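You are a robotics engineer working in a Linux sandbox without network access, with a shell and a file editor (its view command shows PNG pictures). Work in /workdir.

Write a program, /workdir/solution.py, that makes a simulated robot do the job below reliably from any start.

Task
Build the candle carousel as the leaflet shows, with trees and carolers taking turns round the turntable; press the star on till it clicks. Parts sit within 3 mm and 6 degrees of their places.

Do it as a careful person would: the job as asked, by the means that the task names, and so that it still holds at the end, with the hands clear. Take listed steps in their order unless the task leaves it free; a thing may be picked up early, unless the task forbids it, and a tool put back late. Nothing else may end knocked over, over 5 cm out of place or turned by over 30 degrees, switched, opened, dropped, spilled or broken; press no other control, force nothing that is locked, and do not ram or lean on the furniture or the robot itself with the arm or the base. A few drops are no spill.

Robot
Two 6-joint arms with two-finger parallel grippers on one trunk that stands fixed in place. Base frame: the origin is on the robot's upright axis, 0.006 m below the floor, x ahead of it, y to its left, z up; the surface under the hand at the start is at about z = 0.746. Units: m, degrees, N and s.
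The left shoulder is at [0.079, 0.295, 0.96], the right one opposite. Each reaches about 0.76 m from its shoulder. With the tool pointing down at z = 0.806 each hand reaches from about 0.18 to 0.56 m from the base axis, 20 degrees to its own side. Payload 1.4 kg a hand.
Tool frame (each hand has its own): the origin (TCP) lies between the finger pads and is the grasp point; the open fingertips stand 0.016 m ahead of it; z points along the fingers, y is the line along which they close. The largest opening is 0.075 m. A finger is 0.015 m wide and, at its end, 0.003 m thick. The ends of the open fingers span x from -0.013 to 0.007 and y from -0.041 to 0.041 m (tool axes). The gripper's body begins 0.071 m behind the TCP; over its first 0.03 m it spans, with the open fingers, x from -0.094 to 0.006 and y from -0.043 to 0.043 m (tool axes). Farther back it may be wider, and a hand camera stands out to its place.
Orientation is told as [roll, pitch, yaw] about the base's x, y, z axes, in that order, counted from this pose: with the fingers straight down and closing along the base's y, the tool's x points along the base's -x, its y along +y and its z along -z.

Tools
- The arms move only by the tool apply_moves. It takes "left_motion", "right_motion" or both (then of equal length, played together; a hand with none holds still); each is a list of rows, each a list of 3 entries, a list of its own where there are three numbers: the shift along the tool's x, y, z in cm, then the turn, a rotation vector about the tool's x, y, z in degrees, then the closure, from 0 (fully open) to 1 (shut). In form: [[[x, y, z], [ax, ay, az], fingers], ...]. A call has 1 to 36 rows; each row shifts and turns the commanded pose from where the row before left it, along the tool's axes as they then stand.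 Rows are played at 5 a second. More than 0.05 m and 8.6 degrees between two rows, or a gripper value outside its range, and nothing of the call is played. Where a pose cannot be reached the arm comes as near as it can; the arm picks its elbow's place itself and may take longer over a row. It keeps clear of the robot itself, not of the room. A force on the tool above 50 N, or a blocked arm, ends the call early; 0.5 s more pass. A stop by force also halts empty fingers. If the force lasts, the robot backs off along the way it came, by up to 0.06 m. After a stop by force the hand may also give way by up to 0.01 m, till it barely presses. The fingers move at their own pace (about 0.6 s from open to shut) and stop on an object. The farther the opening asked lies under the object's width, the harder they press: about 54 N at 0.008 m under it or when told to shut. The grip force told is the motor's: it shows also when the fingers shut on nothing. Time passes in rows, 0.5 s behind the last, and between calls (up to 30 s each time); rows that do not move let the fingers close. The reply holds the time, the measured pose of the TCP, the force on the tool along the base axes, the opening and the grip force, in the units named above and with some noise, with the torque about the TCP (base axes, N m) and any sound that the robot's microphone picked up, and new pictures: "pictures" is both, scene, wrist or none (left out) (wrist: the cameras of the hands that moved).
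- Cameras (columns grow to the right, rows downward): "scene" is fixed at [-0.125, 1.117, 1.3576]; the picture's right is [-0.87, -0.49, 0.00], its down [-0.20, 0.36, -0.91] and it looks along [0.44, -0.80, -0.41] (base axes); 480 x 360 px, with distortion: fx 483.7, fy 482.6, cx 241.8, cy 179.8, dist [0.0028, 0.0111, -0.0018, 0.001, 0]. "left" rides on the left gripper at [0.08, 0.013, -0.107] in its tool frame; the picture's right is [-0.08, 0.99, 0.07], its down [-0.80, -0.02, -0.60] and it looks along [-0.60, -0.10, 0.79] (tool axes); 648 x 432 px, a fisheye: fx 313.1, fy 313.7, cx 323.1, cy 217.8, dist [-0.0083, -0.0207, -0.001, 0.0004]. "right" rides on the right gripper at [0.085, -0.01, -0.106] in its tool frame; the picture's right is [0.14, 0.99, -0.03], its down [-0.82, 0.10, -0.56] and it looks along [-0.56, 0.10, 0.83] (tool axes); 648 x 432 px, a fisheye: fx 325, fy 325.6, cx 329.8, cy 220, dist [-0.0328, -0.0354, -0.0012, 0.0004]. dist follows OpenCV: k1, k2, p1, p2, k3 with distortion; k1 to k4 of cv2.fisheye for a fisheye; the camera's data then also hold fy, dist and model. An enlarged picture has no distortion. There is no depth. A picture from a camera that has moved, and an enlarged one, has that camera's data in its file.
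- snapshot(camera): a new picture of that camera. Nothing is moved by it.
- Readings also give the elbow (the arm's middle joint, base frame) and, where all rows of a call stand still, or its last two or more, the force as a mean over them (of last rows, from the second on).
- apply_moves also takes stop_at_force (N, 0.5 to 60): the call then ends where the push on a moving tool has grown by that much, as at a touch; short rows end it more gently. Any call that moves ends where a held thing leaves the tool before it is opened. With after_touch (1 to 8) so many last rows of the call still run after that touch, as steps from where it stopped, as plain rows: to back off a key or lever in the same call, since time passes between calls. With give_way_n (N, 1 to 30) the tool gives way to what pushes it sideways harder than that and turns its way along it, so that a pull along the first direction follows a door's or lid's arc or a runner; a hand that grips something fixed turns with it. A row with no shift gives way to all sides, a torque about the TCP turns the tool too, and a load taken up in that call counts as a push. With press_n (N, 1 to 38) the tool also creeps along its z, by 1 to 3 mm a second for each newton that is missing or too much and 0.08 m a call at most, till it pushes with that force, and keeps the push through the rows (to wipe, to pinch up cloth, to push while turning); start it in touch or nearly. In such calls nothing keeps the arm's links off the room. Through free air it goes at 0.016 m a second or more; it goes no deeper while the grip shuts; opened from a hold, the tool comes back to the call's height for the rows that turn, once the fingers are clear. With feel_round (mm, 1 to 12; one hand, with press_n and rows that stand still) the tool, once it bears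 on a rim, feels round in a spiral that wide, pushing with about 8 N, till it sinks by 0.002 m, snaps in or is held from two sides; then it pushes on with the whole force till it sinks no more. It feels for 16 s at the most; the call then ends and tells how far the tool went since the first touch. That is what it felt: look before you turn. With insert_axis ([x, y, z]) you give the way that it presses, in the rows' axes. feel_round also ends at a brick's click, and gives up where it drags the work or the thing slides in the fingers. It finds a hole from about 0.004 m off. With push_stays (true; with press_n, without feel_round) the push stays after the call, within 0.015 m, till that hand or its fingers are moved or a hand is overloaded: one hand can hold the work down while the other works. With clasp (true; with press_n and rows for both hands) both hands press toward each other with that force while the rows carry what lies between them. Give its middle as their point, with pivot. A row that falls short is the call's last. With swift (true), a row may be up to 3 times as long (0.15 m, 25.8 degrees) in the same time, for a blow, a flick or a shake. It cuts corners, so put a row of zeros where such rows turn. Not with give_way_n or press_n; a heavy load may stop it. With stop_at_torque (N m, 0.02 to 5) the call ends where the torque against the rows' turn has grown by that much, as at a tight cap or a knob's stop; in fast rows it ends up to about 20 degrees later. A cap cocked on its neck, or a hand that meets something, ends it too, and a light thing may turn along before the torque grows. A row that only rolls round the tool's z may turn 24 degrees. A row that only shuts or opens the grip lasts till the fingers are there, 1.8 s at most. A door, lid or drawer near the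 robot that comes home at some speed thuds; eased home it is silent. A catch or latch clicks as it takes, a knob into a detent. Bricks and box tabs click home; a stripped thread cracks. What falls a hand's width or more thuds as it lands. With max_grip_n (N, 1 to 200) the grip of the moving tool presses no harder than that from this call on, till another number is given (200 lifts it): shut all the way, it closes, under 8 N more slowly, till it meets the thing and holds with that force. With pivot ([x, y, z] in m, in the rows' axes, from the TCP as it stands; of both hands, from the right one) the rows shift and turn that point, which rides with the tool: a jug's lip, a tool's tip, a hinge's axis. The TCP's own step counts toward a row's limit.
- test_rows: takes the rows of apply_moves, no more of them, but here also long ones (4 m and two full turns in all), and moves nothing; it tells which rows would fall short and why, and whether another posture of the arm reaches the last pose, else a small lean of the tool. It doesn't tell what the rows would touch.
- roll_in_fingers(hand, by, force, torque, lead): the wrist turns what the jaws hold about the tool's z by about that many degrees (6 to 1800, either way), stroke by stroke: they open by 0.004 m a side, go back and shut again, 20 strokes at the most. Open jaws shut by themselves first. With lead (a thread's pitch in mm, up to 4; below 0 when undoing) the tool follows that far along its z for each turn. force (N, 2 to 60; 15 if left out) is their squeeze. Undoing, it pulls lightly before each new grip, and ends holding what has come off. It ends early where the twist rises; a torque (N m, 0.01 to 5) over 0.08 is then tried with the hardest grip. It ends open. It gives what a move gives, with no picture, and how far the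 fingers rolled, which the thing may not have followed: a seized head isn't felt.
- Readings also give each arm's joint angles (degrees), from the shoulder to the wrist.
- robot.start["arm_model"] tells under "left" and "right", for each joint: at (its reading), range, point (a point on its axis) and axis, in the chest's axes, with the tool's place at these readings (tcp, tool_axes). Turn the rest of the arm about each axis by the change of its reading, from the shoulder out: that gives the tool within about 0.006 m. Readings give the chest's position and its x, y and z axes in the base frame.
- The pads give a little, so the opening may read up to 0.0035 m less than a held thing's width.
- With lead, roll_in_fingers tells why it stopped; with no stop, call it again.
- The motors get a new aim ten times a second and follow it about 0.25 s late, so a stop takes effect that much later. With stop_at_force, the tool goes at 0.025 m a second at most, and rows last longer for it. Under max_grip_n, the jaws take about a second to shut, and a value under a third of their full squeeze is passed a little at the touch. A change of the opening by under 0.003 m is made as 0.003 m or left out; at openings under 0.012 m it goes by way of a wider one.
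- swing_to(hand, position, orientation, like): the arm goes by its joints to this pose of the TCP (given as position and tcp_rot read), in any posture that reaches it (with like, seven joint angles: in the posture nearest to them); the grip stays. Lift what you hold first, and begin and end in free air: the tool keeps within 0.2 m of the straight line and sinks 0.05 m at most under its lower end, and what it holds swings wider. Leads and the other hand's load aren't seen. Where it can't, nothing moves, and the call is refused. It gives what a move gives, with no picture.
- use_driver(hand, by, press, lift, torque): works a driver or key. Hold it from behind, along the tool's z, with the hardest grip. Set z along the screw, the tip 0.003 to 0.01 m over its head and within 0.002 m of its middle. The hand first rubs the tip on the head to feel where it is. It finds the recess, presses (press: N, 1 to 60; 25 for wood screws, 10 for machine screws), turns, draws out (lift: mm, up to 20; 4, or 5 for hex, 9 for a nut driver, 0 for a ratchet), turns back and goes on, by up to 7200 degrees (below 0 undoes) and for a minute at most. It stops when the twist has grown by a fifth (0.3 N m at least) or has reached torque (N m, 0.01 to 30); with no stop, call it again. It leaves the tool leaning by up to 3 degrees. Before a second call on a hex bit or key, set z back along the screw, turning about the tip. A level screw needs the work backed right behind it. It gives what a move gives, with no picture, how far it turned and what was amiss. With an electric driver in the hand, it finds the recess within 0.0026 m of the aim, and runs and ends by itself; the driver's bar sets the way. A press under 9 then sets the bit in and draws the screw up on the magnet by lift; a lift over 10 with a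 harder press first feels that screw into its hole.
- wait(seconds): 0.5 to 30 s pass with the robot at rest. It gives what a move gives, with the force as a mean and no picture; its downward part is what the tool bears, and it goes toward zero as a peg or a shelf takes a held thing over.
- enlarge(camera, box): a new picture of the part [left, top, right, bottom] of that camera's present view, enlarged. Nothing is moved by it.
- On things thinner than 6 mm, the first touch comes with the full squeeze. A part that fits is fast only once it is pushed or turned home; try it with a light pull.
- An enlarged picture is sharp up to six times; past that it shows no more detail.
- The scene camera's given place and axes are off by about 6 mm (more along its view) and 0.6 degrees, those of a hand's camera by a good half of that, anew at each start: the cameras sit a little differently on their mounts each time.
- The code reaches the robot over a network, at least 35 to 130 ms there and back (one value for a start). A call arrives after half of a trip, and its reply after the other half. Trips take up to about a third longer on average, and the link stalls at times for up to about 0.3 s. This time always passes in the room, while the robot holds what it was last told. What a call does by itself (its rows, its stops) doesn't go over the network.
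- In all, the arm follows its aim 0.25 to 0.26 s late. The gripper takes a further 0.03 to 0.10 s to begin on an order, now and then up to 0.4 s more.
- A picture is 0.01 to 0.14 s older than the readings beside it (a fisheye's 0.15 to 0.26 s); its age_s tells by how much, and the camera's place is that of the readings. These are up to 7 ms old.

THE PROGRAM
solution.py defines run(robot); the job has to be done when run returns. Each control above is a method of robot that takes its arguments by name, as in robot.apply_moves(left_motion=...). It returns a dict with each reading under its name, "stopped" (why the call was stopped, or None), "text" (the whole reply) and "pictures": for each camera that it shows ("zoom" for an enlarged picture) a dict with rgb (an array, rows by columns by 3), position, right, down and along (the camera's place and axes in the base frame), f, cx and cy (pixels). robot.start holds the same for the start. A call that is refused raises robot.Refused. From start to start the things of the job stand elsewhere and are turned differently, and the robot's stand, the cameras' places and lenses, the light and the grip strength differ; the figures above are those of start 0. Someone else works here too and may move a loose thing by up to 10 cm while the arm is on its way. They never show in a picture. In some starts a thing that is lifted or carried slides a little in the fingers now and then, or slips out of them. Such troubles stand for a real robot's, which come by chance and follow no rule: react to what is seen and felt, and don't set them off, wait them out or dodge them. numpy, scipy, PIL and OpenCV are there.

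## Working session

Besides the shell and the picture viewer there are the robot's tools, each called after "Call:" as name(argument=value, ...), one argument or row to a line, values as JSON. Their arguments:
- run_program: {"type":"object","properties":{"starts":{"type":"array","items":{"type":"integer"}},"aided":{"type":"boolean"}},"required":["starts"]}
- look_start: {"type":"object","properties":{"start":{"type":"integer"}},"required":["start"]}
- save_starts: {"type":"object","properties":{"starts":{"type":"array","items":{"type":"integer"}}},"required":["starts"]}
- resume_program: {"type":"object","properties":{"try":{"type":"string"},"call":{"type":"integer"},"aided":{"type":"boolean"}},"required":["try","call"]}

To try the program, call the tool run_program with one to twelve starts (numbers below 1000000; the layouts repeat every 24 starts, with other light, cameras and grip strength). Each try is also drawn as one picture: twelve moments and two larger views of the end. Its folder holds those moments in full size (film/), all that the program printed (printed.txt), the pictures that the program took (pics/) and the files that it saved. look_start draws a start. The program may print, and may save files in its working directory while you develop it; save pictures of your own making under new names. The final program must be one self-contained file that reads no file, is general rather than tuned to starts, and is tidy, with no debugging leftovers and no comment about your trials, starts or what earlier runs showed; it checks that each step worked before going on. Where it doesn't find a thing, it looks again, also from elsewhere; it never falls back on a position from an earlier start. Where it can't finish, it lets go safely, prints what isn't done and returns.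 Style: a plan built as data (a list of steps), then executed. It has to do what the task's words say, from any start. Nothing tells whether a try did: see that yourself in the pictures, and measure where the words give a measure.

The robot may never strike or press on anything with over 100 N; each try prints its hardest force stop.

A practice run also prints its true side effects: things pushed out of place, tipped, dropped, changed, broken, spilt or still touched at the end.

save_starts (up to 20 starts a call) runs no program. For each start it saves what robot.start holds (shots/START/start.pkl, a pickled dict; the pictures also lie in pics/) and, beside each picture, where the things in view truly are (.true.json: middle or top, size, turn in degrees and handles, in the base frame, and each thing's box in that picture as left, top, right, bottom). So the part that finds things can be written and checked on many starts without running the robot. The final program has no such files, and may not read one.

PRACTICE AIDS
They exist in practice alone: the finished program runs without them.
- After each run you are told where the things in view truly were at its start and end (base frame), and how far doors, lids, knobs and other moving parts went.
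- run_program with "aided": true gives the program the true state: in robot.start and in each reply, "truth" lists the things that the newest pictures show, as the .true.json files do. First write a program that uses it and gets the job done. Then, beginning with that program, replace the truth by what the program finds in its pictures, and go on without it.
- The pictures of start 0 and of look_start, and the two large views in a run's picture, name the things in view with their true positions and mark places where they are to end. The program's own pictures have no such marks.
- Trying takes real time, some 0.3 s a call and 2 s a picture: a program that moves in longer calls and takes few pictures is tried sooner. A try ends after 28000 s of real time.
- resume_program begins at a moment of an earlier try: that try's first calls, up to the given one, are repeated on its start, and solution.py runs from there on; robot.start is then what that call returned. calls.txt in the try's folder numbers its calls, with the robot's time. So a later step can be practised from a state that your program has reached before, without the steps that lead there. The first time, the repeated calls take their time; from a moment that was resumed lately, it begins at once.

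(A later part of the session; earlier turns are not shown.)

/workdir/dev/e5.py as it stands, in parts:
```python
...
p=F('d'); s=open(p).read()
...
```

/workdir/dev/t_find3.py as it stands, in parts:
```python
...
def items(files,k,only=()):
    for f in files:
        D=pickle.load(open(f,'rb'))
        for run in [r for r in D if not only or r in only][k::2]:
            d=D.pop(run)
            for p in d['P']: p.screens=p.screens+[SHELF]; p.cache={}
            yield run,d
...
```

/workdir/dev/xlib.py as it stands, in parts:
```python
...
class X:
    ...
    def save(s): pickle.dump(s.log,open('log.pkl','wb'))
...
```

View /tmp/last041.png

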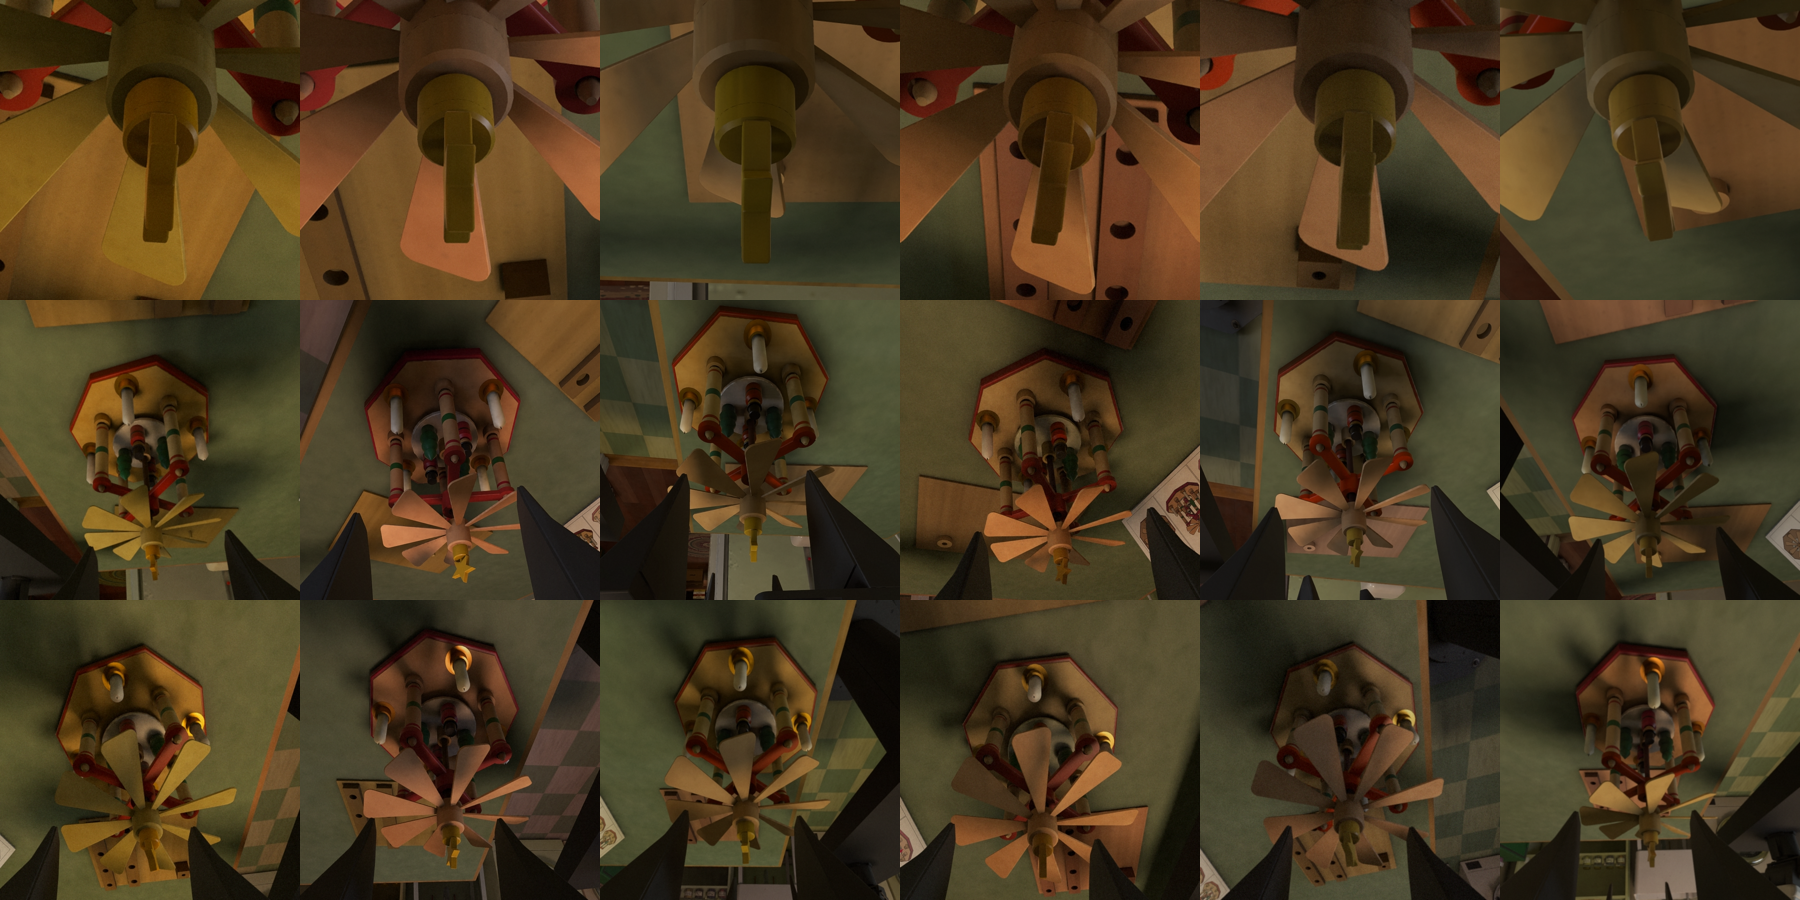

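Call:
run_program(
  starts=[212,213,214,215,216,217],
)

```text
start 212: the program ran to its end; ended at 902 s after 570 calls; force stops 0; side effects: none; picture: runs/042_start212/film.png
truly, at the start (base frame, m): carousel base middle [0.402, 0.081, 0.759], turned -89.0 degrees; carousel turntable middle [0.275, -0.292, 0.772], turned -81.0 degrees; green fir tree middle [0.335, 0.522, 0.754], turned -1.0 degrees; red caroler middle [0.234, 0.498, 0.753], turned -167.0 degrees; green fir tree middle [0.164, 0.478, 0.771], turned 151.0 degrees; red caroler middle [0.284, 0.326, 0.775], turned 169.0 degrees; carousel pillar middle [0.418, 0.427, 0.816], turned -152.0 degrees; carousel candle middle [0.355, 0.426, 0.785], turned 132.0 degrees; carousel pillar middle [0.419, 0.366, 0.816], turned -137.0 degrees; carousel candle middle [0.356, 0.365, 0.785], turned 121.0 degrees; carousel pillar middle [0.42, 0.306, 0.816], turned 15.0 degrees; carousel candle middle [0.357, 0.305, 0.785], turned 160.0 degrees; carousel pillar middle [0.421, 0.245, 0.816], turned -89.0 degrees; carousel candle middle [0.358, 0.244, 0.785], turned -89.0 degrees; carousel cross middle [0.227, -0.162, 0.762], turned 101.0 degrees; carousel spindle middle [0.234, 0.393, 0.831], turned -63.0 degrees
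truly, at the end (base frame, m): carousel base middle [0.402, 0.08, 0.759], turned -89.0 degrees; carousel turntable middle [0.403, 0.08, 0.785], turned -96.0 degrees; green fir tree middle [0.407, 0.114, 0.81], turned -111.0 degrees; red caroler middle [0.37, 0.084, 0.808], turned -38.0 degrees; green fir tree middle [0.399, 0.048, 0.81], turned -113.0 degrees; red caroler middle [0.436, 0.077, 0.808], turned 117.0 degrees; carousel pillar middle [0.453, 0.031, 0.828], turned 177.0 degrees; carousel candle middle [0.491, 0.081, 0.798], turned 73.0 degrees; carousel pillar middle [0.452, 0.132, 0.828], turned -152.0 degrees; carousel candle middle [0.401, 0.169, 0.798], turned 31.0 degrees; carousel pillar middle [0.353, 0.029, 0.828], turned -15.0 degrees; carousel candle middle [0.314, 0.079, 0.798], turned 115.0 degrees; carousel pillar middle [0.351, 0.13, 0.828], turned -104.0 degrees; carousel candle middle [0.404, -0.008, 0.798], turned -74.0 degrees; carousel cross middle [0.403, 0.08, 0.894], turned -179.0 degrees; carousel spindle middle [0.403, 0.08, 0.863], turned -93.0 degrees
The carousel is built.

start 213: the program ran to its end; ended at 938 s after 608 calls; force stops 0; side effects: none; picture: runs/042_start213/film.png
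truly, at the start (base frame, m): carousel base middle [0.485, -0.169, 0.76], turned -106.0 degrees; carousel turntable middle [0.261, -0.49, 0.771], turned 110.0 degrees; green fir tree middle [0.411, 0.099, 0.776], turned -144.0 degrees; red caroler middle [0.383, 0.126, 0.774], turned -154.0 degrees; green fir tree middle [0.416, 0.02, 0.776], turned -104.0 degrees; red caroler middle [0.437, 0.24, 0.768], turned -159.0 degrees; carousel pillar middle [0.534, 0.15, 0.81], turned -78.0 degrees; carousel candle middle [0.506, 0.164, 0.783], turned -51.0 degrees; carousel pillar middle [0.548, 0.099, 0.81], turned -40.0 degrees; carousel candle middle [0.494, 0.112, 0.783], turned -86.0 degrees; carousel pillar middle [0.535, 0.046, 0.81], turned 18.0 degrees; carousel candle middle [0.481, 0.059, 0.783], turned 6.0 degrees; carousel pillar middle [0.522, -0.006, 0.81], turned -104.0 degrees; carousel candle middle [0.468, 0.007, 0.783], turned -104.0 degrees; carousel cross middle [0.279, -0.385, 0.762], turned 83.0 degrees; carousel spindle middle [0.379, 0.179, 0.823], turned 128.0 degrees
truly, at the end (base frame, m): carousel base middle [0.328, -0.104, 0.76], turned -106.0 degrees; carousel turntable middle [0.328, -0.104, 0.782], turned 164.0 degrees; green fir tree middle [0.357, -0.112, 0.805], turned -162.0 degrees; red caroler middle [0.337, -0.076, 0.803], turned 13.0 degrees; green fir tree middle [0.3, -0.096, 0.805], turned -105.0 degrees; red caroler middle [0.32, -0.132, 0.803], turned 110.0 degrees; carousel pillar middle [0.383, -0.073, 0.821], turned -95.0 degrees; carousel candle middle [0.35, -0.028, 0.794], turned -110.0 degrees; carousel pillar middle [0.273, -0.135, 0.821], turned -72.0 degrees; carousel candle middle [0.252, -0.082, 0.794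], turned 167.0 degrees; carousel pillar middle [0.297, -0.049, 0.821], turned -14.0 degrees; carousel candle middle [0.307, -0.18, 0.794], turned 4.0 degrees; carousel pillar middle [0.359, -0.159, 0.821], turned -120.0 degrees; carousel candle middle [0.404, -0.126, 0.794], turned -92.0 degrees; carousel cross middle [0.328, -0.104, 0.88], turned -106.0 degrees; carousel spindle middle [0.328, -0.105, 0.852], turned 81.0 degrees
The carousel is built.

start 214: the program ran to its end; ended at 968 s after 623 calls; force stops 0; side effects: none; picture: runs/042_start214/film.png
truly, at the start (base frame, m): carousel base middle [0.418, -0.018, 0.762], turned -100.0 degrees; carousel turntable middle [0.266, -0.44, 0.767], turned -22.0 degrees; green fir tree middle [0.369, 0.306, 0.779], turned 113.0 degrees; red caroler middle [0.264, 0.298, 0.757], turned 83.0 degrees; green fir tree middle [0.227, 0.295, 0.773], turned 39.0 degrees; red caroler middle [0.31, 0.236, 0.777], turned 75.0 degrees; carousel pillar middle [0.491, 0.295, 0.814], turned -12.0 degrees; carousel candle middle [0.434, 0.301, 0.786], turned -145.0 degrees; carousel pillar middle [0.463, 0.234, 0.814], turned -150.0 degrees; carousel candle middle [0.428, 0.246, 0.786], turned -121.0 degrees; carousel pillar middle [0.458, 0.196, 0.814], turned 164.0 degrees; carousel candle middle [0.422, 0.19, 0.786], turned 2.0 degrees; carousel pillar middle [0.473, 0.128, 0.814], turned -96.0 degrees; carousel candle middle [0.416, 0.134, 0.786], turned -96.0 degrees; carousel cross middle [0.306, -0.219, 0.764], turned 87.0 degrees; carousel spindle middle [0.343, 0.27, 0.828], turned -47.0 degrees
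truly, at the end (base frame, m): carousel base middle [0.381, -0.017, 0.762], turned -101.0 degrees; carousel turntable middle [0.381, -0.017, 0.786], turned 75.0 degrees; green fir tree middle [0.389, 0.013, 0.809], turned 70.0 degrees; red caroler middle [0.352, -0.009, 0.807], turned 134.0 degrees; green fir tree middle [0.374, -0.046, 0.809], turned -127.0 degrees; red caroler middle [0.411, -0.025, 0.807], turned 0.0 degrees; carousel pillar middle [0.418, -0.071, 0.826], turned -39.0 degrees; carousel candle middle [0.462, -0.033, 0.798], turned 173.0 degrees; carousel pillar middle [0.326, -0.053, 0.826], turned 78.0 degrees; carousel candle middle [0.301, 0.0, 0.798], turned -148.0 degrees; carousel pillar middle [0.344, 0.038, 0.826], turned 122.0 degrees; carousel candle middle [0.397, 0.064, 0.798], turned -55.0 degrees; carousel pillar middle [0.436, 0.02, 0.826], turned -137.0 degrees; carousel candle middle [0.365, -0.097, 0.798], turned -47.0 degrees; carousel cross middle [0.381, -0.017, 0.887], turned 79.0 degrees; carousel spindle middle [0.381, -0.017, 0.858], turned -89.0 degrees
Could not set out the base: the hand did not get to the base.
The carousel is built.

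start 215: the program ran to its end; ended at 1082 s after 616 calls; force stops 0; side effects: none; picture: runs/042_start215/film.png
truly, at the start (base frame, m): carousel base middle [0.401, 0.017, 0.749], turned -75.0 degrees; carousel turntable middle [0.35, -0.373, 0.759], turned 145.0 degrees; green fir tree middle [0.213, 0.238, 0.76], turned 8.0 degrees; red caroler middle [0.356, 0.399, 0.757], turned 36.0 degrees; green fir tree middle [0.319, 0.171, 0.765], turned -82.0 degrees; red caroler middle [0.273, 0.213, 0.763], turned 88.0 degrees; carousel pillar middle [0.405, 0.348, 0.799], turned 26.0 degrees; carousel candle middle [0.349, 0.339, 0.772], turned 109.0 degrees; carousel pillar middle [0.39, 0.307, 0.799], turned -146.0 degrees; carousel candle middle [0.357, 0.286, 0.772], turned -47.0 degrees; carousel pillar middle [0.394, 0.244, 0.799], turned 67.0 degrees; carousel candle middle [0.346, 0.219, 0.772], turned -5.0 degrees; carousel pillar middle [0.428, 0.187, 0.799], turned -82.0 degrees; carousel candle middle [0.373, 0.179, 0.772], turned -82.0 degrees; carousel cross middle [0.369, -0.215, 0.751], turned -85.0 degrees; carousel spindle middle [0.247, 0.3, 0.813], turned -174.0 degrees
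truly, at the end (base frame, m): carousel base middle [0.401, 0.017, 0.749], turned -75.0 degrees; carousel turntable middle [0.402, 0.017, 0.771], turned -165.0 degrees; green fir tree middle [0.394, 0.045, 0.794], turned -155.0 degrees; red caroler middle [0.431, 0.025, 0.792], turned -8.0 degrees; green fir tree middle [0.409, -0.012, 0.794], turned -65.0 degrees; red caroler middle [0.373, 0.009, 0.792], turned -2.0 degrees; carousel pillar middle [0.347, 0.049, 0.811], turned -17.0 degrees; carousel candle middle [0.382, 0.093, 0.783], turned 6.0 degrees; carousel pillar middle [0.434, 0.072, 0.811], turned 126.0 degrees; carousel candle middle [0.478, 0.036, 0.783], turned -90.0 degrees; carousel pillar middle [0.369, -0.037, 0.811], turned 24.0 degrees; carousel candle middle [0.325, -0.003, 0.783], turned -2.0 degrees; carousel pillar middle [0.456, -0.015, 0.811], turned -106.0 degrees; carousel candle middle [0.421, -0.06, 0.783], turned -49.0 degrees; carousel cross middle [0.402, 0.017, 0.87], turned -75.0 degrees; carousel spindle middle [0.402, 0.016, 0.841], turned 95.0 degrees
The carousel is built.

start 216: the program ran to its end; ended at 812 s after 562 calls; force stops 0; side effects: none; picture: runs/042_start216/film.png
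truly, at the start (base frame, m): carousel base middle [0.488, 0.005, 0.762], turned -83.0 degrees; carousel turntable middle [0.325, -0.424, 0.768], turned 41.0 degrees; green fir tree middle [0.41, 0.41, 0.774], turned 41.0 degrees; red caroler middle [0.312, 0.33, 0.778], turned 40.0 degrees; green fir tree middle [0.366, 0.155, 0.781], turned -83.0 degrees; red caroler middle [0.33, 0.282, 0.778], turned 74.0 degrees; carousel pillar middle [0.464, 0.35, 0.819], turned -34.0 degrees; carousel candle middle [0.402, 0.342, 0.788], turned -60.0 degrees; carousel pillar middle [0.45, 0.286, 0.819], turned 11.0 degrees; carousel candle middle [0.388, 0.275, 0.788], turned -7.0 degrees; carousel pillar middle [0.48, 0.231, 0.819], turned -39.0 degrees; carousel candle middle [0.418, 0.223, 0.788], turned -130.0 degrees; carousel pillar middle [0.487, 0.171, 0.819], turned -83.0 degrees; carousel candle middle [0.426, 0.163, 0.788], turned -83.0 degrees; carousel cross middle [0.356, -0.237, 0.765], turned 98.0 degrees; carousel spindle middle [0.287, 0.297, 0.833], turned -159.0 degrees
truly, at the end (base frame, m): carousel base middle [0.392, -0.018, 0.762], turned -82.0 degrees; carousel turntable middle [0.393, -0.019, 0.787], turned 100.0 degrees; green fir tree middle [0.361, -0.025, 0.813], turned 16.0 degrees; red caroler middle [0.398, -0.051, 0.81], turned -175.0 degrees; green fir tree middle [0.425, -0.013, 0.813], turned -106.0 degrees; red caroler middle [0.388, 0.014, 0.81], turned -130.0 degrees; carousel pillar middle [0.449, -0.061, 0.831], turned -57.0 degrees; carousel candle middle [0.48, -0.007, 0.8], turned -113.0 degrees; carousel pillar middle [0.35, -0.075, 0.831], turned -58.0 degrees; carousel candle middle [0.381, 0.069, 0.8], turned -62.0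 degrees; carousel pillar middle [0.435, 0.038, 0.831], turned -77.0 degrees; carousel candle middle [0.305, -0.031, 0.8], turned -154.0 degrees; carousel pillar middle [0.336, 0.024, 0.831], turned -106.0 degrees; carousel candle middle [0.405, -0.105, 0.8], turned -47.0 degrees; carousel cross middle [0.393, -0.018, 0.896], turned 98.0 degrees; carousel spindle middle [0.392, -0.019, 0.865], turned -171.0 degrees
The carousel is built.

start 217: the program ran to its end; ended at 1066 s after 642 calls; force stops 0; side effects: none; picture: runs/042_start217/film.png
truly, at the start (base frame, m): carousel base middle [0.465, 0.076, 0.757], turned -80.0 degrees; carousel turntable middle [0.373, -0.365, 0.761], turned 52.0 degrees; green fir tree middle [0.414, 0.449, 0.767], turned -63.0 degrees; red caroler middle [0.36, 0.337, 0.77], turned -95.0 degrees; green fir tree middle [0.38, 0.232, 0.773], turned -81.0 degrees; red caroler middle [0.277, 0.386, 0.77], turned 72.0 degrees; carousel pillar middle [0.441, 0.42, 0.807], turned 83.0 degrees; carousel candle middle [0.408, 0.399, 0.779], turned 173.0 degrees; carousel pillar middle [0.471, 0.355, 0.807], turned 60.0 degrees; carousel candle middle [0.416, 0.346, 0.779], turned 28.0 degrees; carousel pillar middle [0.48, 0.302, 0.807], turned 25.0 degrees; carousel candle middle [0.425, 0.293, 0.779], turned -52.0 degrees; carousel pillar middle [0.488, 0.249, 0.807], turned -81.0 degrees; carousel candle middle [0.433, 0.24, 0.779], turned -81.0 degrees; carousel cross middle [0.387, -0.185, 0.758], turned -169.0 degrees; carousel spindle middle [0.306, 0.356, 0.819], turned 34.0 degrees
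truly, at the end (base frame, m): carousel base middle [0.445, 0.098, 0.757], turned -80.0 degrees; carousel turntable middle [0.446, 0.098, 0.779], turned 102.0 degrees; green fir tree middle [0.417, 0.092, 0.801], turned 69.0 degrees; red caroler middle [0.452, 0.069, 0.799], turned -172.0 degrees; green fir tree middle [0.474, 0.105, 0.801], turned -83.0 degrees; red caroler middle [0.439, 0.127, 0.799], turned 55.0 degrees; carousel pillar middle [0.497, 0.062, 0.818], turned 49.0 degrees; carousel candle middle [0.522, 0.112, 0.79], turned 123.0 degrees; carousel pillar middle [0.394, 0.134, 0.818], turned 24.0 degrees; carousel candle middle [0.368, 0.085, 0.79], turned -7.0 degrees; carousel pillar middle [0.409, 0.047, 0.818], turned -26.0 degrees; carousel candle middle [0.432, 0.176, 0.79], turned -102.0 degrees; carousel pillar middle [0.481, 0.15, 0.818], turned -41.0 degrees; carousel candle middle [0.459, 0.021, 0.79], turned -40.0 degrees; carousel cross middle [0.446, 0.098, 0.876], turned -170.0 degrees; carousel spindle middle [0.446, 0.098, 0.848], turned -2.0 degrees
Could not set out the base: the fingers missed the base.
Could not put the star on the fan: the left arm was stopped in row 6 (left hand): the held thing left the tool; the commanded pose is now the measured one.
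The carousel is built.
```

```bash
cd /workdir && python -c "
from PIL import Image
import glob
S=Image.new('RGB',(1800,900))
for k,s in enumerate(range(212,218)):
    fs=sorted(glob.glob(f'runs/042_start{s}/pics/*.png'))[-3:]
    for j,f in enumerate(fs):
        i=Image.open(f); i.thumbnail((300,300)); S.paste(i,(k*300,j*300))
S.save('/tmp/last042.png')
"
cat > /tmp/meas042.py <<'E'
import numpy as np
D={
212:dict(b=(.402,.080,-89),tt=(.403,.080),fig=[(.407,.114),(.370,.084),(.399,.048),(.436,.077)],pil=[(.453,.031),(.452,.132),(.353,.029),(.351,.130)],can=[(.491,.081),(.401,.169),(.314,.079),(.404,-.008)],cr=(.403,.080,-179),sp=(.403,.080),ta=-96),
213:dict(b=(.328,-.104,-106),tt=(.328,-.104),fig=[(.357,-.112),(.337,-.076),(.300,-.096),(.320,-.132)],pil=[(.383,-.073),(.273,-.135),(.297,-.049),(.359,-.159)],can=[(.350,-.028),(.252,-.082),(.307,-.180),(.404,-.126)],cr=(.328,-.104,-106),sp=(.328,-.105),ta=164),
214:dict(b=(.381,-.017,-101),tt=(.381,-.017),fig=[(.389,.013),(.352,-.009),(.374,-.046),(.411,-.025)],pil=[(.418,-.071),(.326,-.053),(.344,.038),(.436,.020)],can=[(.462,-.033),(.301,0),(.397,.064),(.365,-.097)],cr=(.381,-.017,79),sp=(.381,-.017),ta=75),
215:dict(b=(.401,.017,-75),tt=(.402,.017),fig=[(.394,.045),(.431,.025),(.409,-.012),(.373,.009)],pil=[(.347,.049),(.434,.072),(.369,-.037),(.456,-.015)],can=[(.382,.093),(.478,.036),(.325,-.003),(.421,-.060)],cr=(.402,.017,-75),sp=(.402,.016),ta=-165),
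216:dict(b=(.392,-.018,-82),tt=(.393,-.019),fig=[(.361,-.025),(.398,-.051),(.425,-.013),(.388,.014)],pil=[(.449,-.061),(.350,-.075),(.435,.038),(.336,.024)],can=[(.480,-.007),(.381,.069),(.305,-.031),(.405,-.105)],cr=(.393,-.018,98),sp=(.392,-.019),ta=100),
217:dict(b=(.445,.098,-80),tt=(.446,.098),fig=[(.417,.092),(.452,.069),(.474,.105),(.439,.127)],pil=[(.497,.062),(.394,.134),(.409,.047),(.481,.150)],can=[(.522,.112),(.368,.085),(.432,.176),(.459,.021)],cr=(.446,.098,-170),sp=(.446,.098),ta=102)}
def ring(p,c,a0):
    z=np.array([complex(*q) for q in p])-complex(*c); r=abs(z).mean()
    a=np.degrees(np.angle(z)); n=a0+90*np.round((a-a0)/90)
    return 1000*abs(z-r*np.exp(1j*np.radians(n))).max()
for s,d in D.items():
    c=d['b'][:2]; a=d['b'][2]; off=lambda p:1000*np.hypot(p[0]-c[0],p[1]-c[1])
    print(s,'mm: figures %.1f pillars %.1f candles %.1f turntable %.1f cross %.1f spindle %.1f; cross deg %d'%(ring(d['fig'],d['tt'],d['ta']),ring(d['pil'],c,a+45),ring(d['can'],c,a),off(d['tt']),off(d['cr']),off(d['sp']),(d['cr'][2]-a+45)%90-45))
E
python /tmp/meas042.py; md5sum solution.py runs/042_start217/solution.py; grep -n "snap\b\|\"snap\"\|'snap'" solution.py | head; ls runs/042_start217/pics/*.png | tail -60 | xargs -n1 basename | tr '\n' ' '
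```

```text
212 mm: figures 1.2 pillars 0.9 candles 0.7 turntable 1.0 cross 1.0 spindle 1.0; cross deg 0
213 mm: figures 0.9 pillars 0.4 candles 0.8 turntable 0.0 cross 0.0 spindle 1.0; cross deg 0
214 mm: figures 1.0 pillars 0.9 candles 1.5 turntable 0.0 cross 0.0 spindle 0.0; cross deg 0
215 mm: figures 0.8 pillars 1.3 candles 1.6 turntable 1.0 cross 1.0 spindle 1.4; cross deg 0
216 mm: figures 1.0 pillars 0.8 candles 1.5 turntable 1.4 cross 1.0 spindle 1.0; cross deg 0
217 mm: figures 1.2 pillars 0.5 candles 1.0 turntable 1.0 cross 1.0 spindle 1.0; cross deg 0
e6506b6076d4bf869b0fb7a4a94324e1  solution.py
e6506b6076d4bf869b0fb7a4a94324e1  runs/042_start217/solution.py
2443:        return seat in self.seated and any(word in arm.heard for arm in self.arms for word in ("click", "snap"))
511_zoom.png 512_zoom.png 515_zoom.png 516_zoom.png 518_left.png 519_zoom.png 526_zoom.png 528_zoom.png 529_zoom.png 532_zoom.png 533_zoom.png 535_zoom.png 536_zoom.png 540_zoom.png 541_zoom.png 543_right.png 544_zoom.png 552_zoom.png 554_zoom.png 555_zoom.png 559_zoom.png 560_zoom.png 562_zoom.png 563_zoom.png 566_zoom.png 567_zoom.png 570_left.png 571_zoom.png 586_left.png 587_zoom.png 602_zoom.png 605_zoom.png 606_zoom.png 608_left.png 610_left.png 612_left.png 614_left.png 616_left.png 620_left.png 622_left.png 624_right.png 626_right.png 628_right.png 630_left.png 631_zoom.png 648_left.png 649_zoom.png 658_zoom.png 661_zoom.png 662_zoom.png 664_zoom.png 665_zoom.png 667_zoom.png 668_zoom.png 671_zoom.png 672_zoom.png 674_left.png 675_zoom.png 688_zoom.png 689_zoom.png 
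```

View /tmp/last042.png

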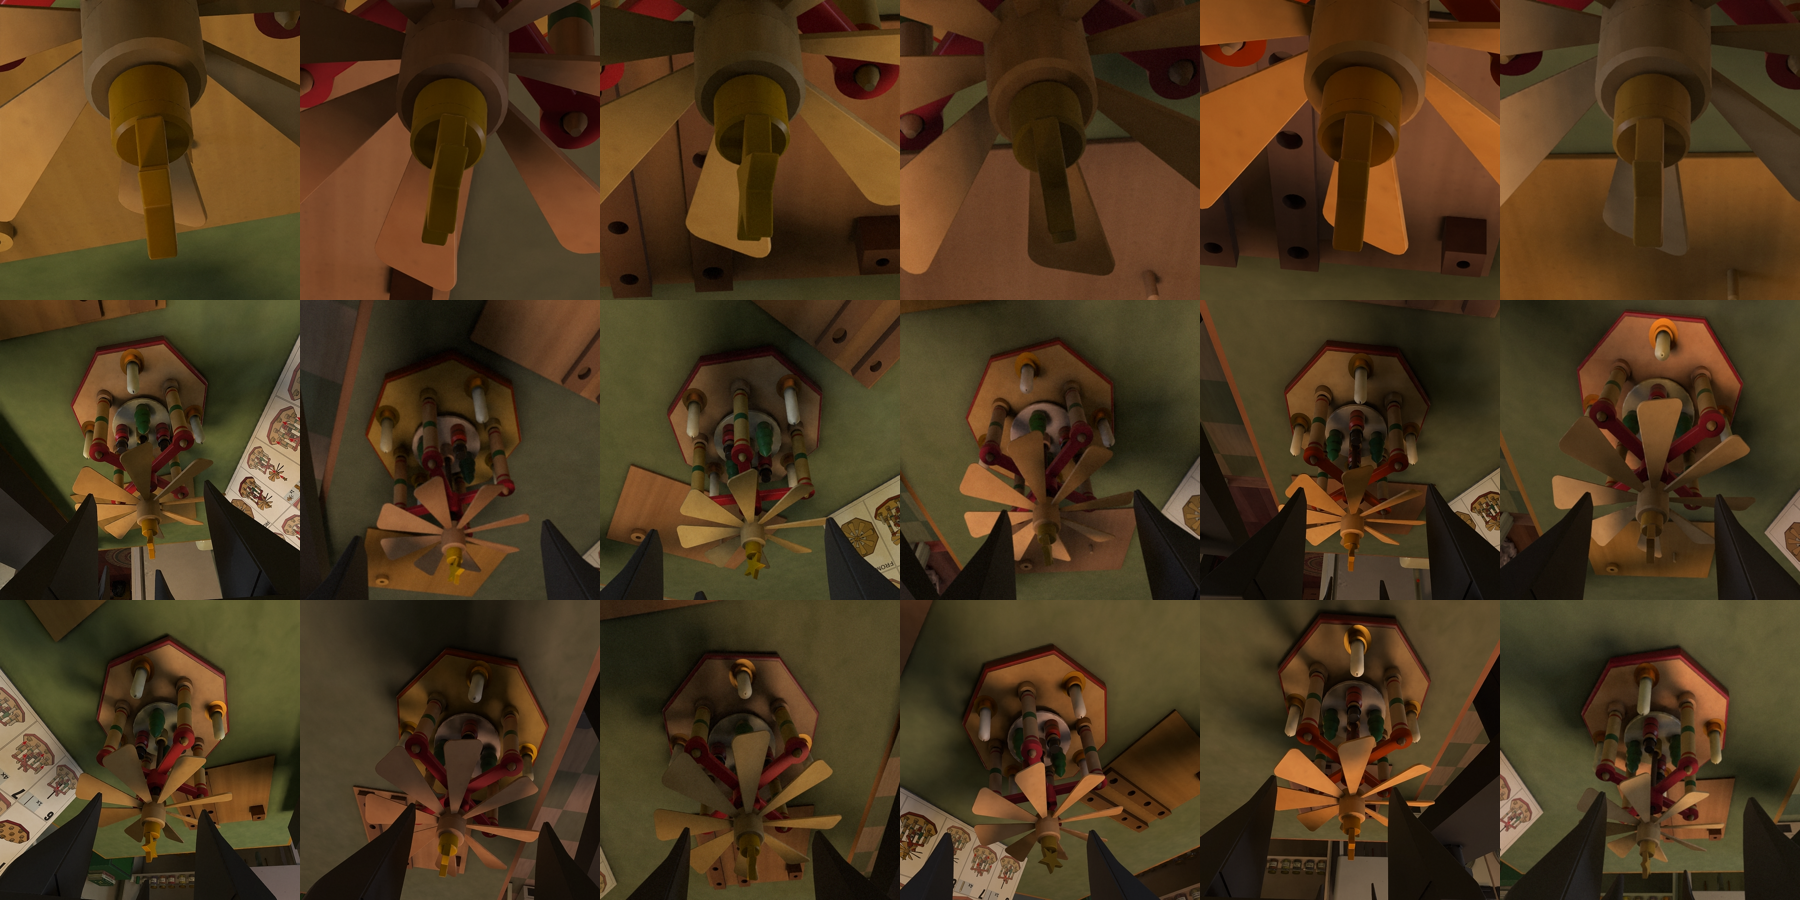

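View /workdir/runs/042_start217/film.png

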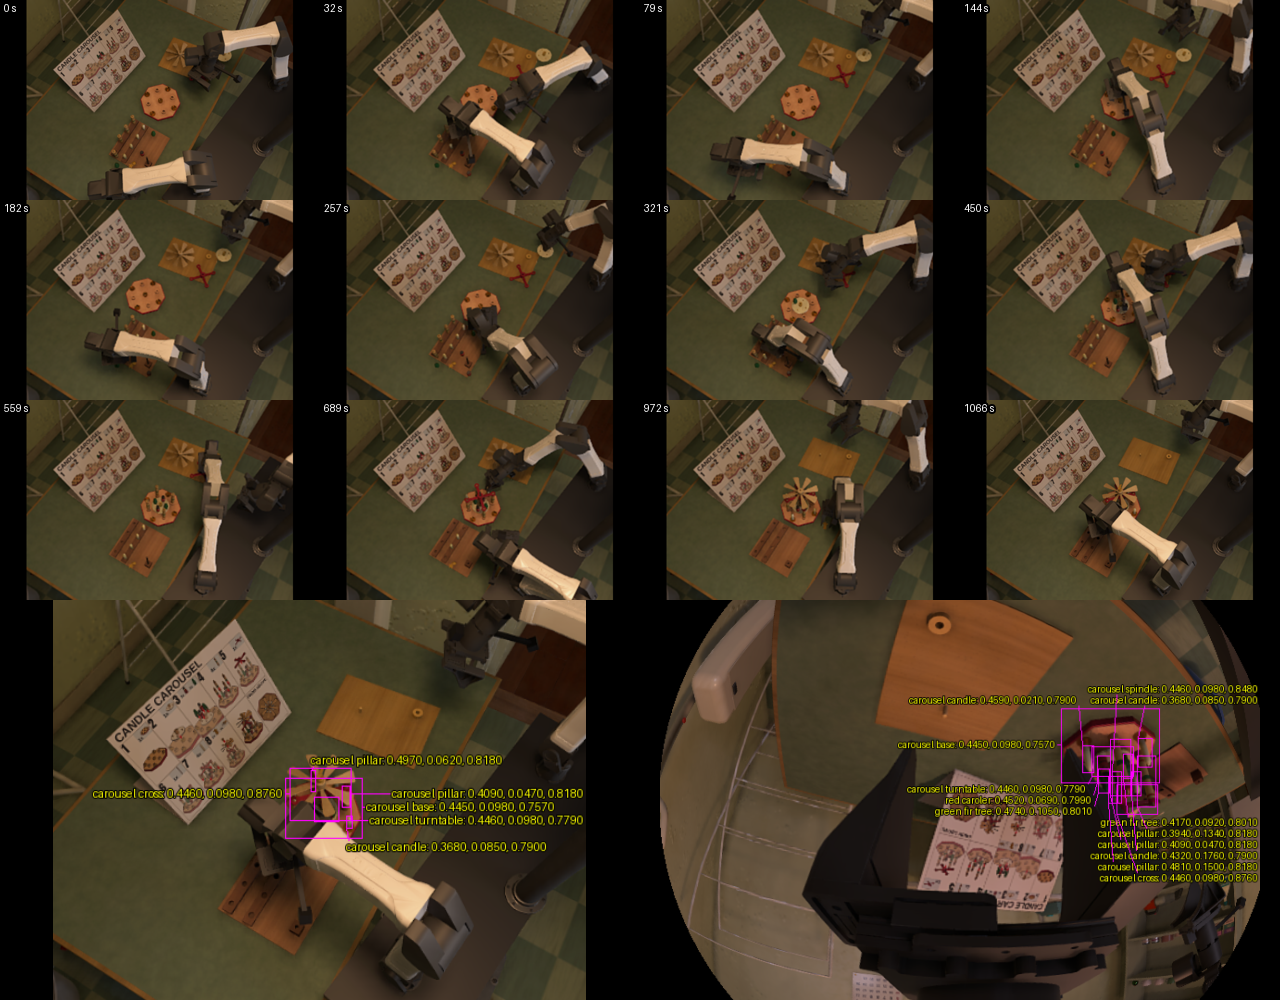

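```bash
cd /workdir && python -c "
from PIL import Image
S=Image.new('RGB',(1800,800))
for k,n in enumerate(['586_left','602_zoom','608_left','610_left','630_left','631_zoom','649_zoom','658_zoom']):
    i=Image.open(f'runs/042_start217/pics/{n}.png'); i.thumbnail((450,400)); S.paste(i,((k%4)*450,(k//4)*400))
S.save('/tmp/star217.png')
"; sed -n 2436,2446p solution.py; grep -n "clicked\|\.heard" solution.py; tail -95 solution.py
```

```text
                    best = cheapest([best, replace(first, cost=first.cost + hold.endwise + second.cost)])
        return best

    def are_filled(self, *seats):
        return all(seat in self.seated for seat in seats)

    def has_clicked(self, seat):
        return seat in self.seated and any(word in arm.heard for arm in self.arms for word in ("click", "snap"))

    def press_star(self, seat):
        """Pinch the star from above, with the wrist over it, and push it straight down till it clicks."""
977:        self.held, self.grasp, self.heard = None, pose(), ""
1094:        self.heard += str(reply.get("heard") or "")
2442:    def has_clicked(self, seat):
2443:        return seat in self.seated and any(word in arm.heard for arm in self.arms for word in ("click", "snap"))
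2447:        if self.has_clicked(seat):
2455:            if arm.opening > 2 * MM and not self.has_clicked(seat):
2461:        if not self.has_clicked(seat):
2499:    Step("press the star on till it clicks", Builder.press_star, [TOP], Builder.has_clicked),
                    first = self.plan_move(arm, part, grips_for(part.kind, hold, self.scale), second.part.world)
                    best = cheapest([best, replace(first, cost=first.cost + hold.endwise + second.cost)])
        return best

    def are_filled(self, *seats):
        return all(seat in self.seated for seat in seats)

    def has_clicked(self, seat):
        return seat in self.seated and any(word in arm.heard for arm in self.arms for word in ("click", "snap"))

    def press_star(self, seat):
        """Pinch the star from above, with the wrist over it, and push it straight down till it clicks."""
        if self.has_clicked(seat):
            return
        star, grips = self.seated[seat], Grips(STAR, PINCH, self.scale, range(-54, 35, 4))
        grips.costs += 600 * (place(grips.tools, WRIST[None])[..., 0, :2] ** 2).sum(-1)
        arm = self.approach(self.best_move(star, grips, star.world)).arm
        arm.set_fingers(0)
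        rest = arm.tool.world
        for force in range(6, 39, 3):
            if arm.opening > 2 * MM and not self.has_clicked(seat):
                arm.bear(-force * UP, star.middle)
                arm.play([arm.motors_for(arm.solve(rest)[0])] * 3)
        arm.bear(0 * UP, star.middle)
        arm.play([arm.motors_for(arm.solve(shifted(rest, -2 * MM * UP))[0])] * 3)
        self.let_go(arm, grips.width + FINGER_ROOM, PINCH.stand_off)
        if not self.has_clicked(seat):
            self.check_seated(seat, star)

    def approve(self):
        if not self.inspect():
            raise Trouble("a part has left its seat")


# ---------------------------------------------------------------- the plan

@dataclass
class Step:
    """A step of the job. Its action leaves out whatever is done already, so the plan can be gone through again.

    Both the action and the check, which tells whether the step's result stands, take the builder and the seats.
    """
    name: str
    action: Callable
    seats: Sequence = ()
    check: Callable = Builder.are_filled


TOP = Seat(STAR, FAN, 33 * UP, (7.8,), 45 * DEG, lean=15 * DEG)
PLAN = [
    Step("free the hands", Builder.empty_hands),
    Step("find the base", Builder.locate_base),
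    Step("find the parts", Builder.take_stock),
    Step("set out the base", Builder.set_out_base),
    Step("set the turntable in the bearing", Builder.fill, [Seat(TURNTABLE, BASE, 18.6 * UP, (11.7,), 90 * DEG)]),
    Step("put carolers and trees on the pegs in turns", Builder.fill,
         [Seat(kind, TURNTABLE, peg + 18 * UP, (8,)) for kind, peg in zip((CAROLER, TREE) * 2, PEGS)]),
    Step("stand the pillars in the sockets", Builder.stand_pillars,
         [Seat(PILLAR, BASE, at + 18.2 * UP, (13.2,), lean=2.8 * DEG) for at in SOCKETS]),
    Step("lay the cross on the pillars", Builder.fill, [Seat(CROSS, BASE, 132.8 * UP, (13.2,), 90 * DEG)]),
    Step("lower the spindle through the cross", Builder.fill, [Seat(SPINDLE, BASE, 36.9 * UP, (119.6, 23.7))]),
    Step("stand the candles in the cups", Builder.fill, [Seat(CANDLE, BASE, at + 18.8 * UP, (12.7,)) for at in CUPS]),
    Step("put the fan on the spindle", Builder.fill, [Seat(FAN, SPINDLE, 140 * UP, (15.8,), 45 * DEG)]),
    Step("put the star on the fan", Builder.fill, [TOP]),
    Step("press the star on till it clicks", Builder.press_star, [TOP], Builder.has_clicked),
    Step("look the carousel over", Builder.approve),
    Step("take the hands clear", Builder.empty_hands),
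]
FRUITLESS_ROUNDS = 6


def carry_out(builder, steps):
    """Do the steps in their order till one fails; tells whether all of them worked."""
    for step in steps:
        try:
            step.action(builder, *step.seats)
            if not step.check(builder, *step.seats):
                raise Trouble("it did not work")
        except Exception as mishap:
            print(f"Could not {step.name}: {mishap}.")
            return False
    return True


def run(robot):
    builder, fruitless, most_seated = Builder(robot), 0, 0
    while fruitless < FRUITLESS_ROUNDS:
        if carry_out(builder, PLAN):
            print("The carousel is built.")
            return
        fruitless = 0 if len(builder.seated) > most_seated else fruitless + 1
        most_seated = max(most_seated, len(builder.seated))
    carry_out(builder, PLAN[-1:])
    undone = [step.name for step in PLAN if not step.check(builder, *step.seats)]
    print(f"Not done: {'; '.join(undone) or 'the last look at the carousel'}.")
```

View /tmp/star217.png

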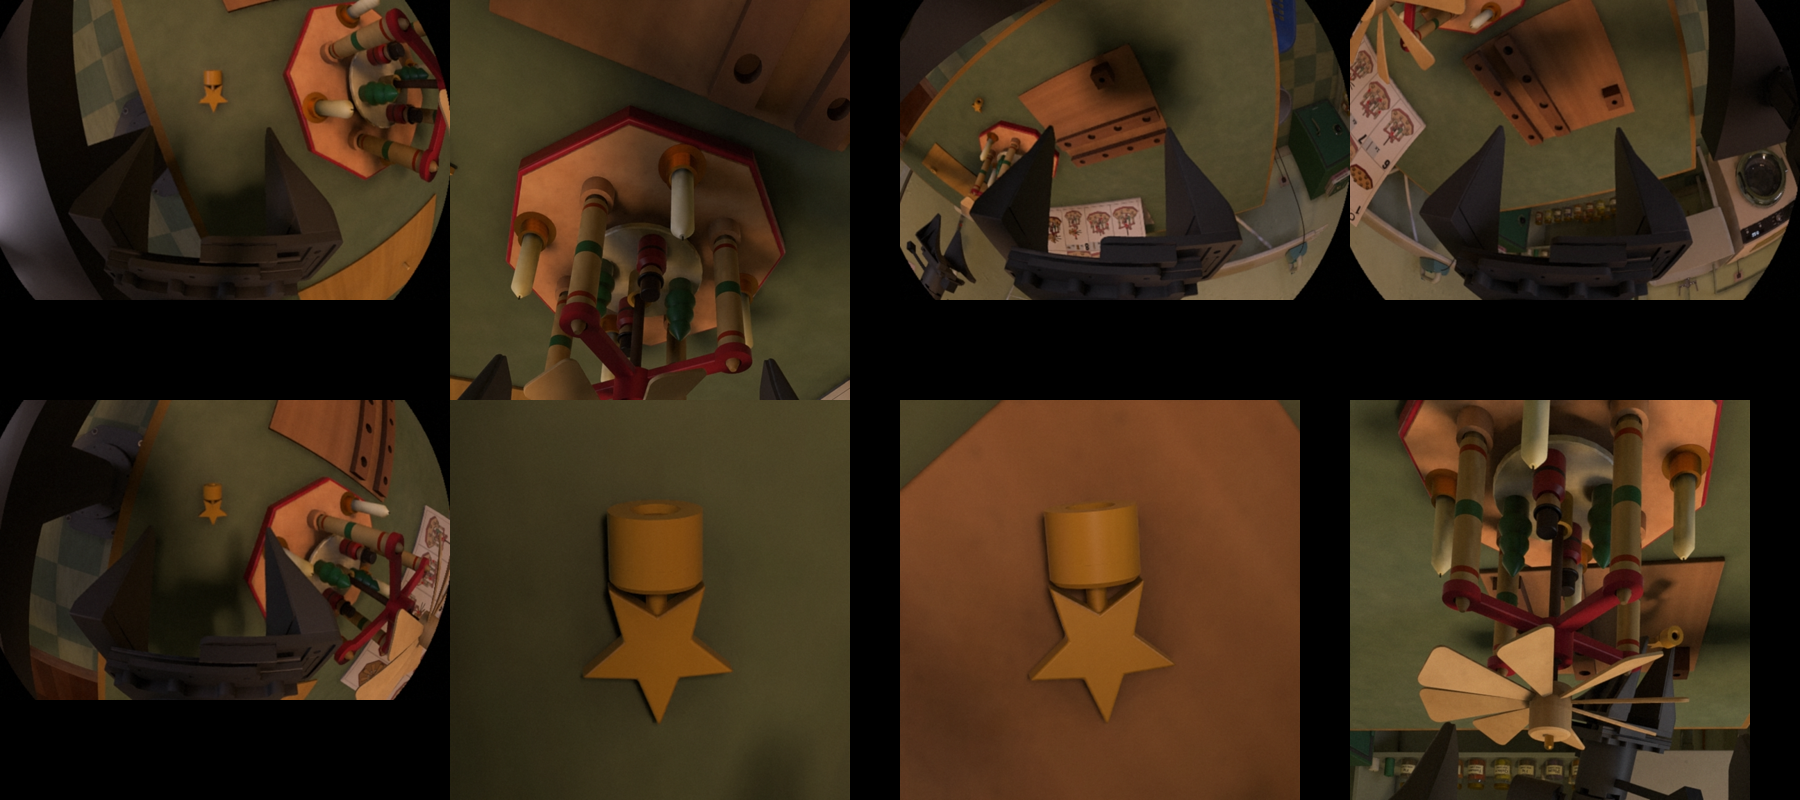

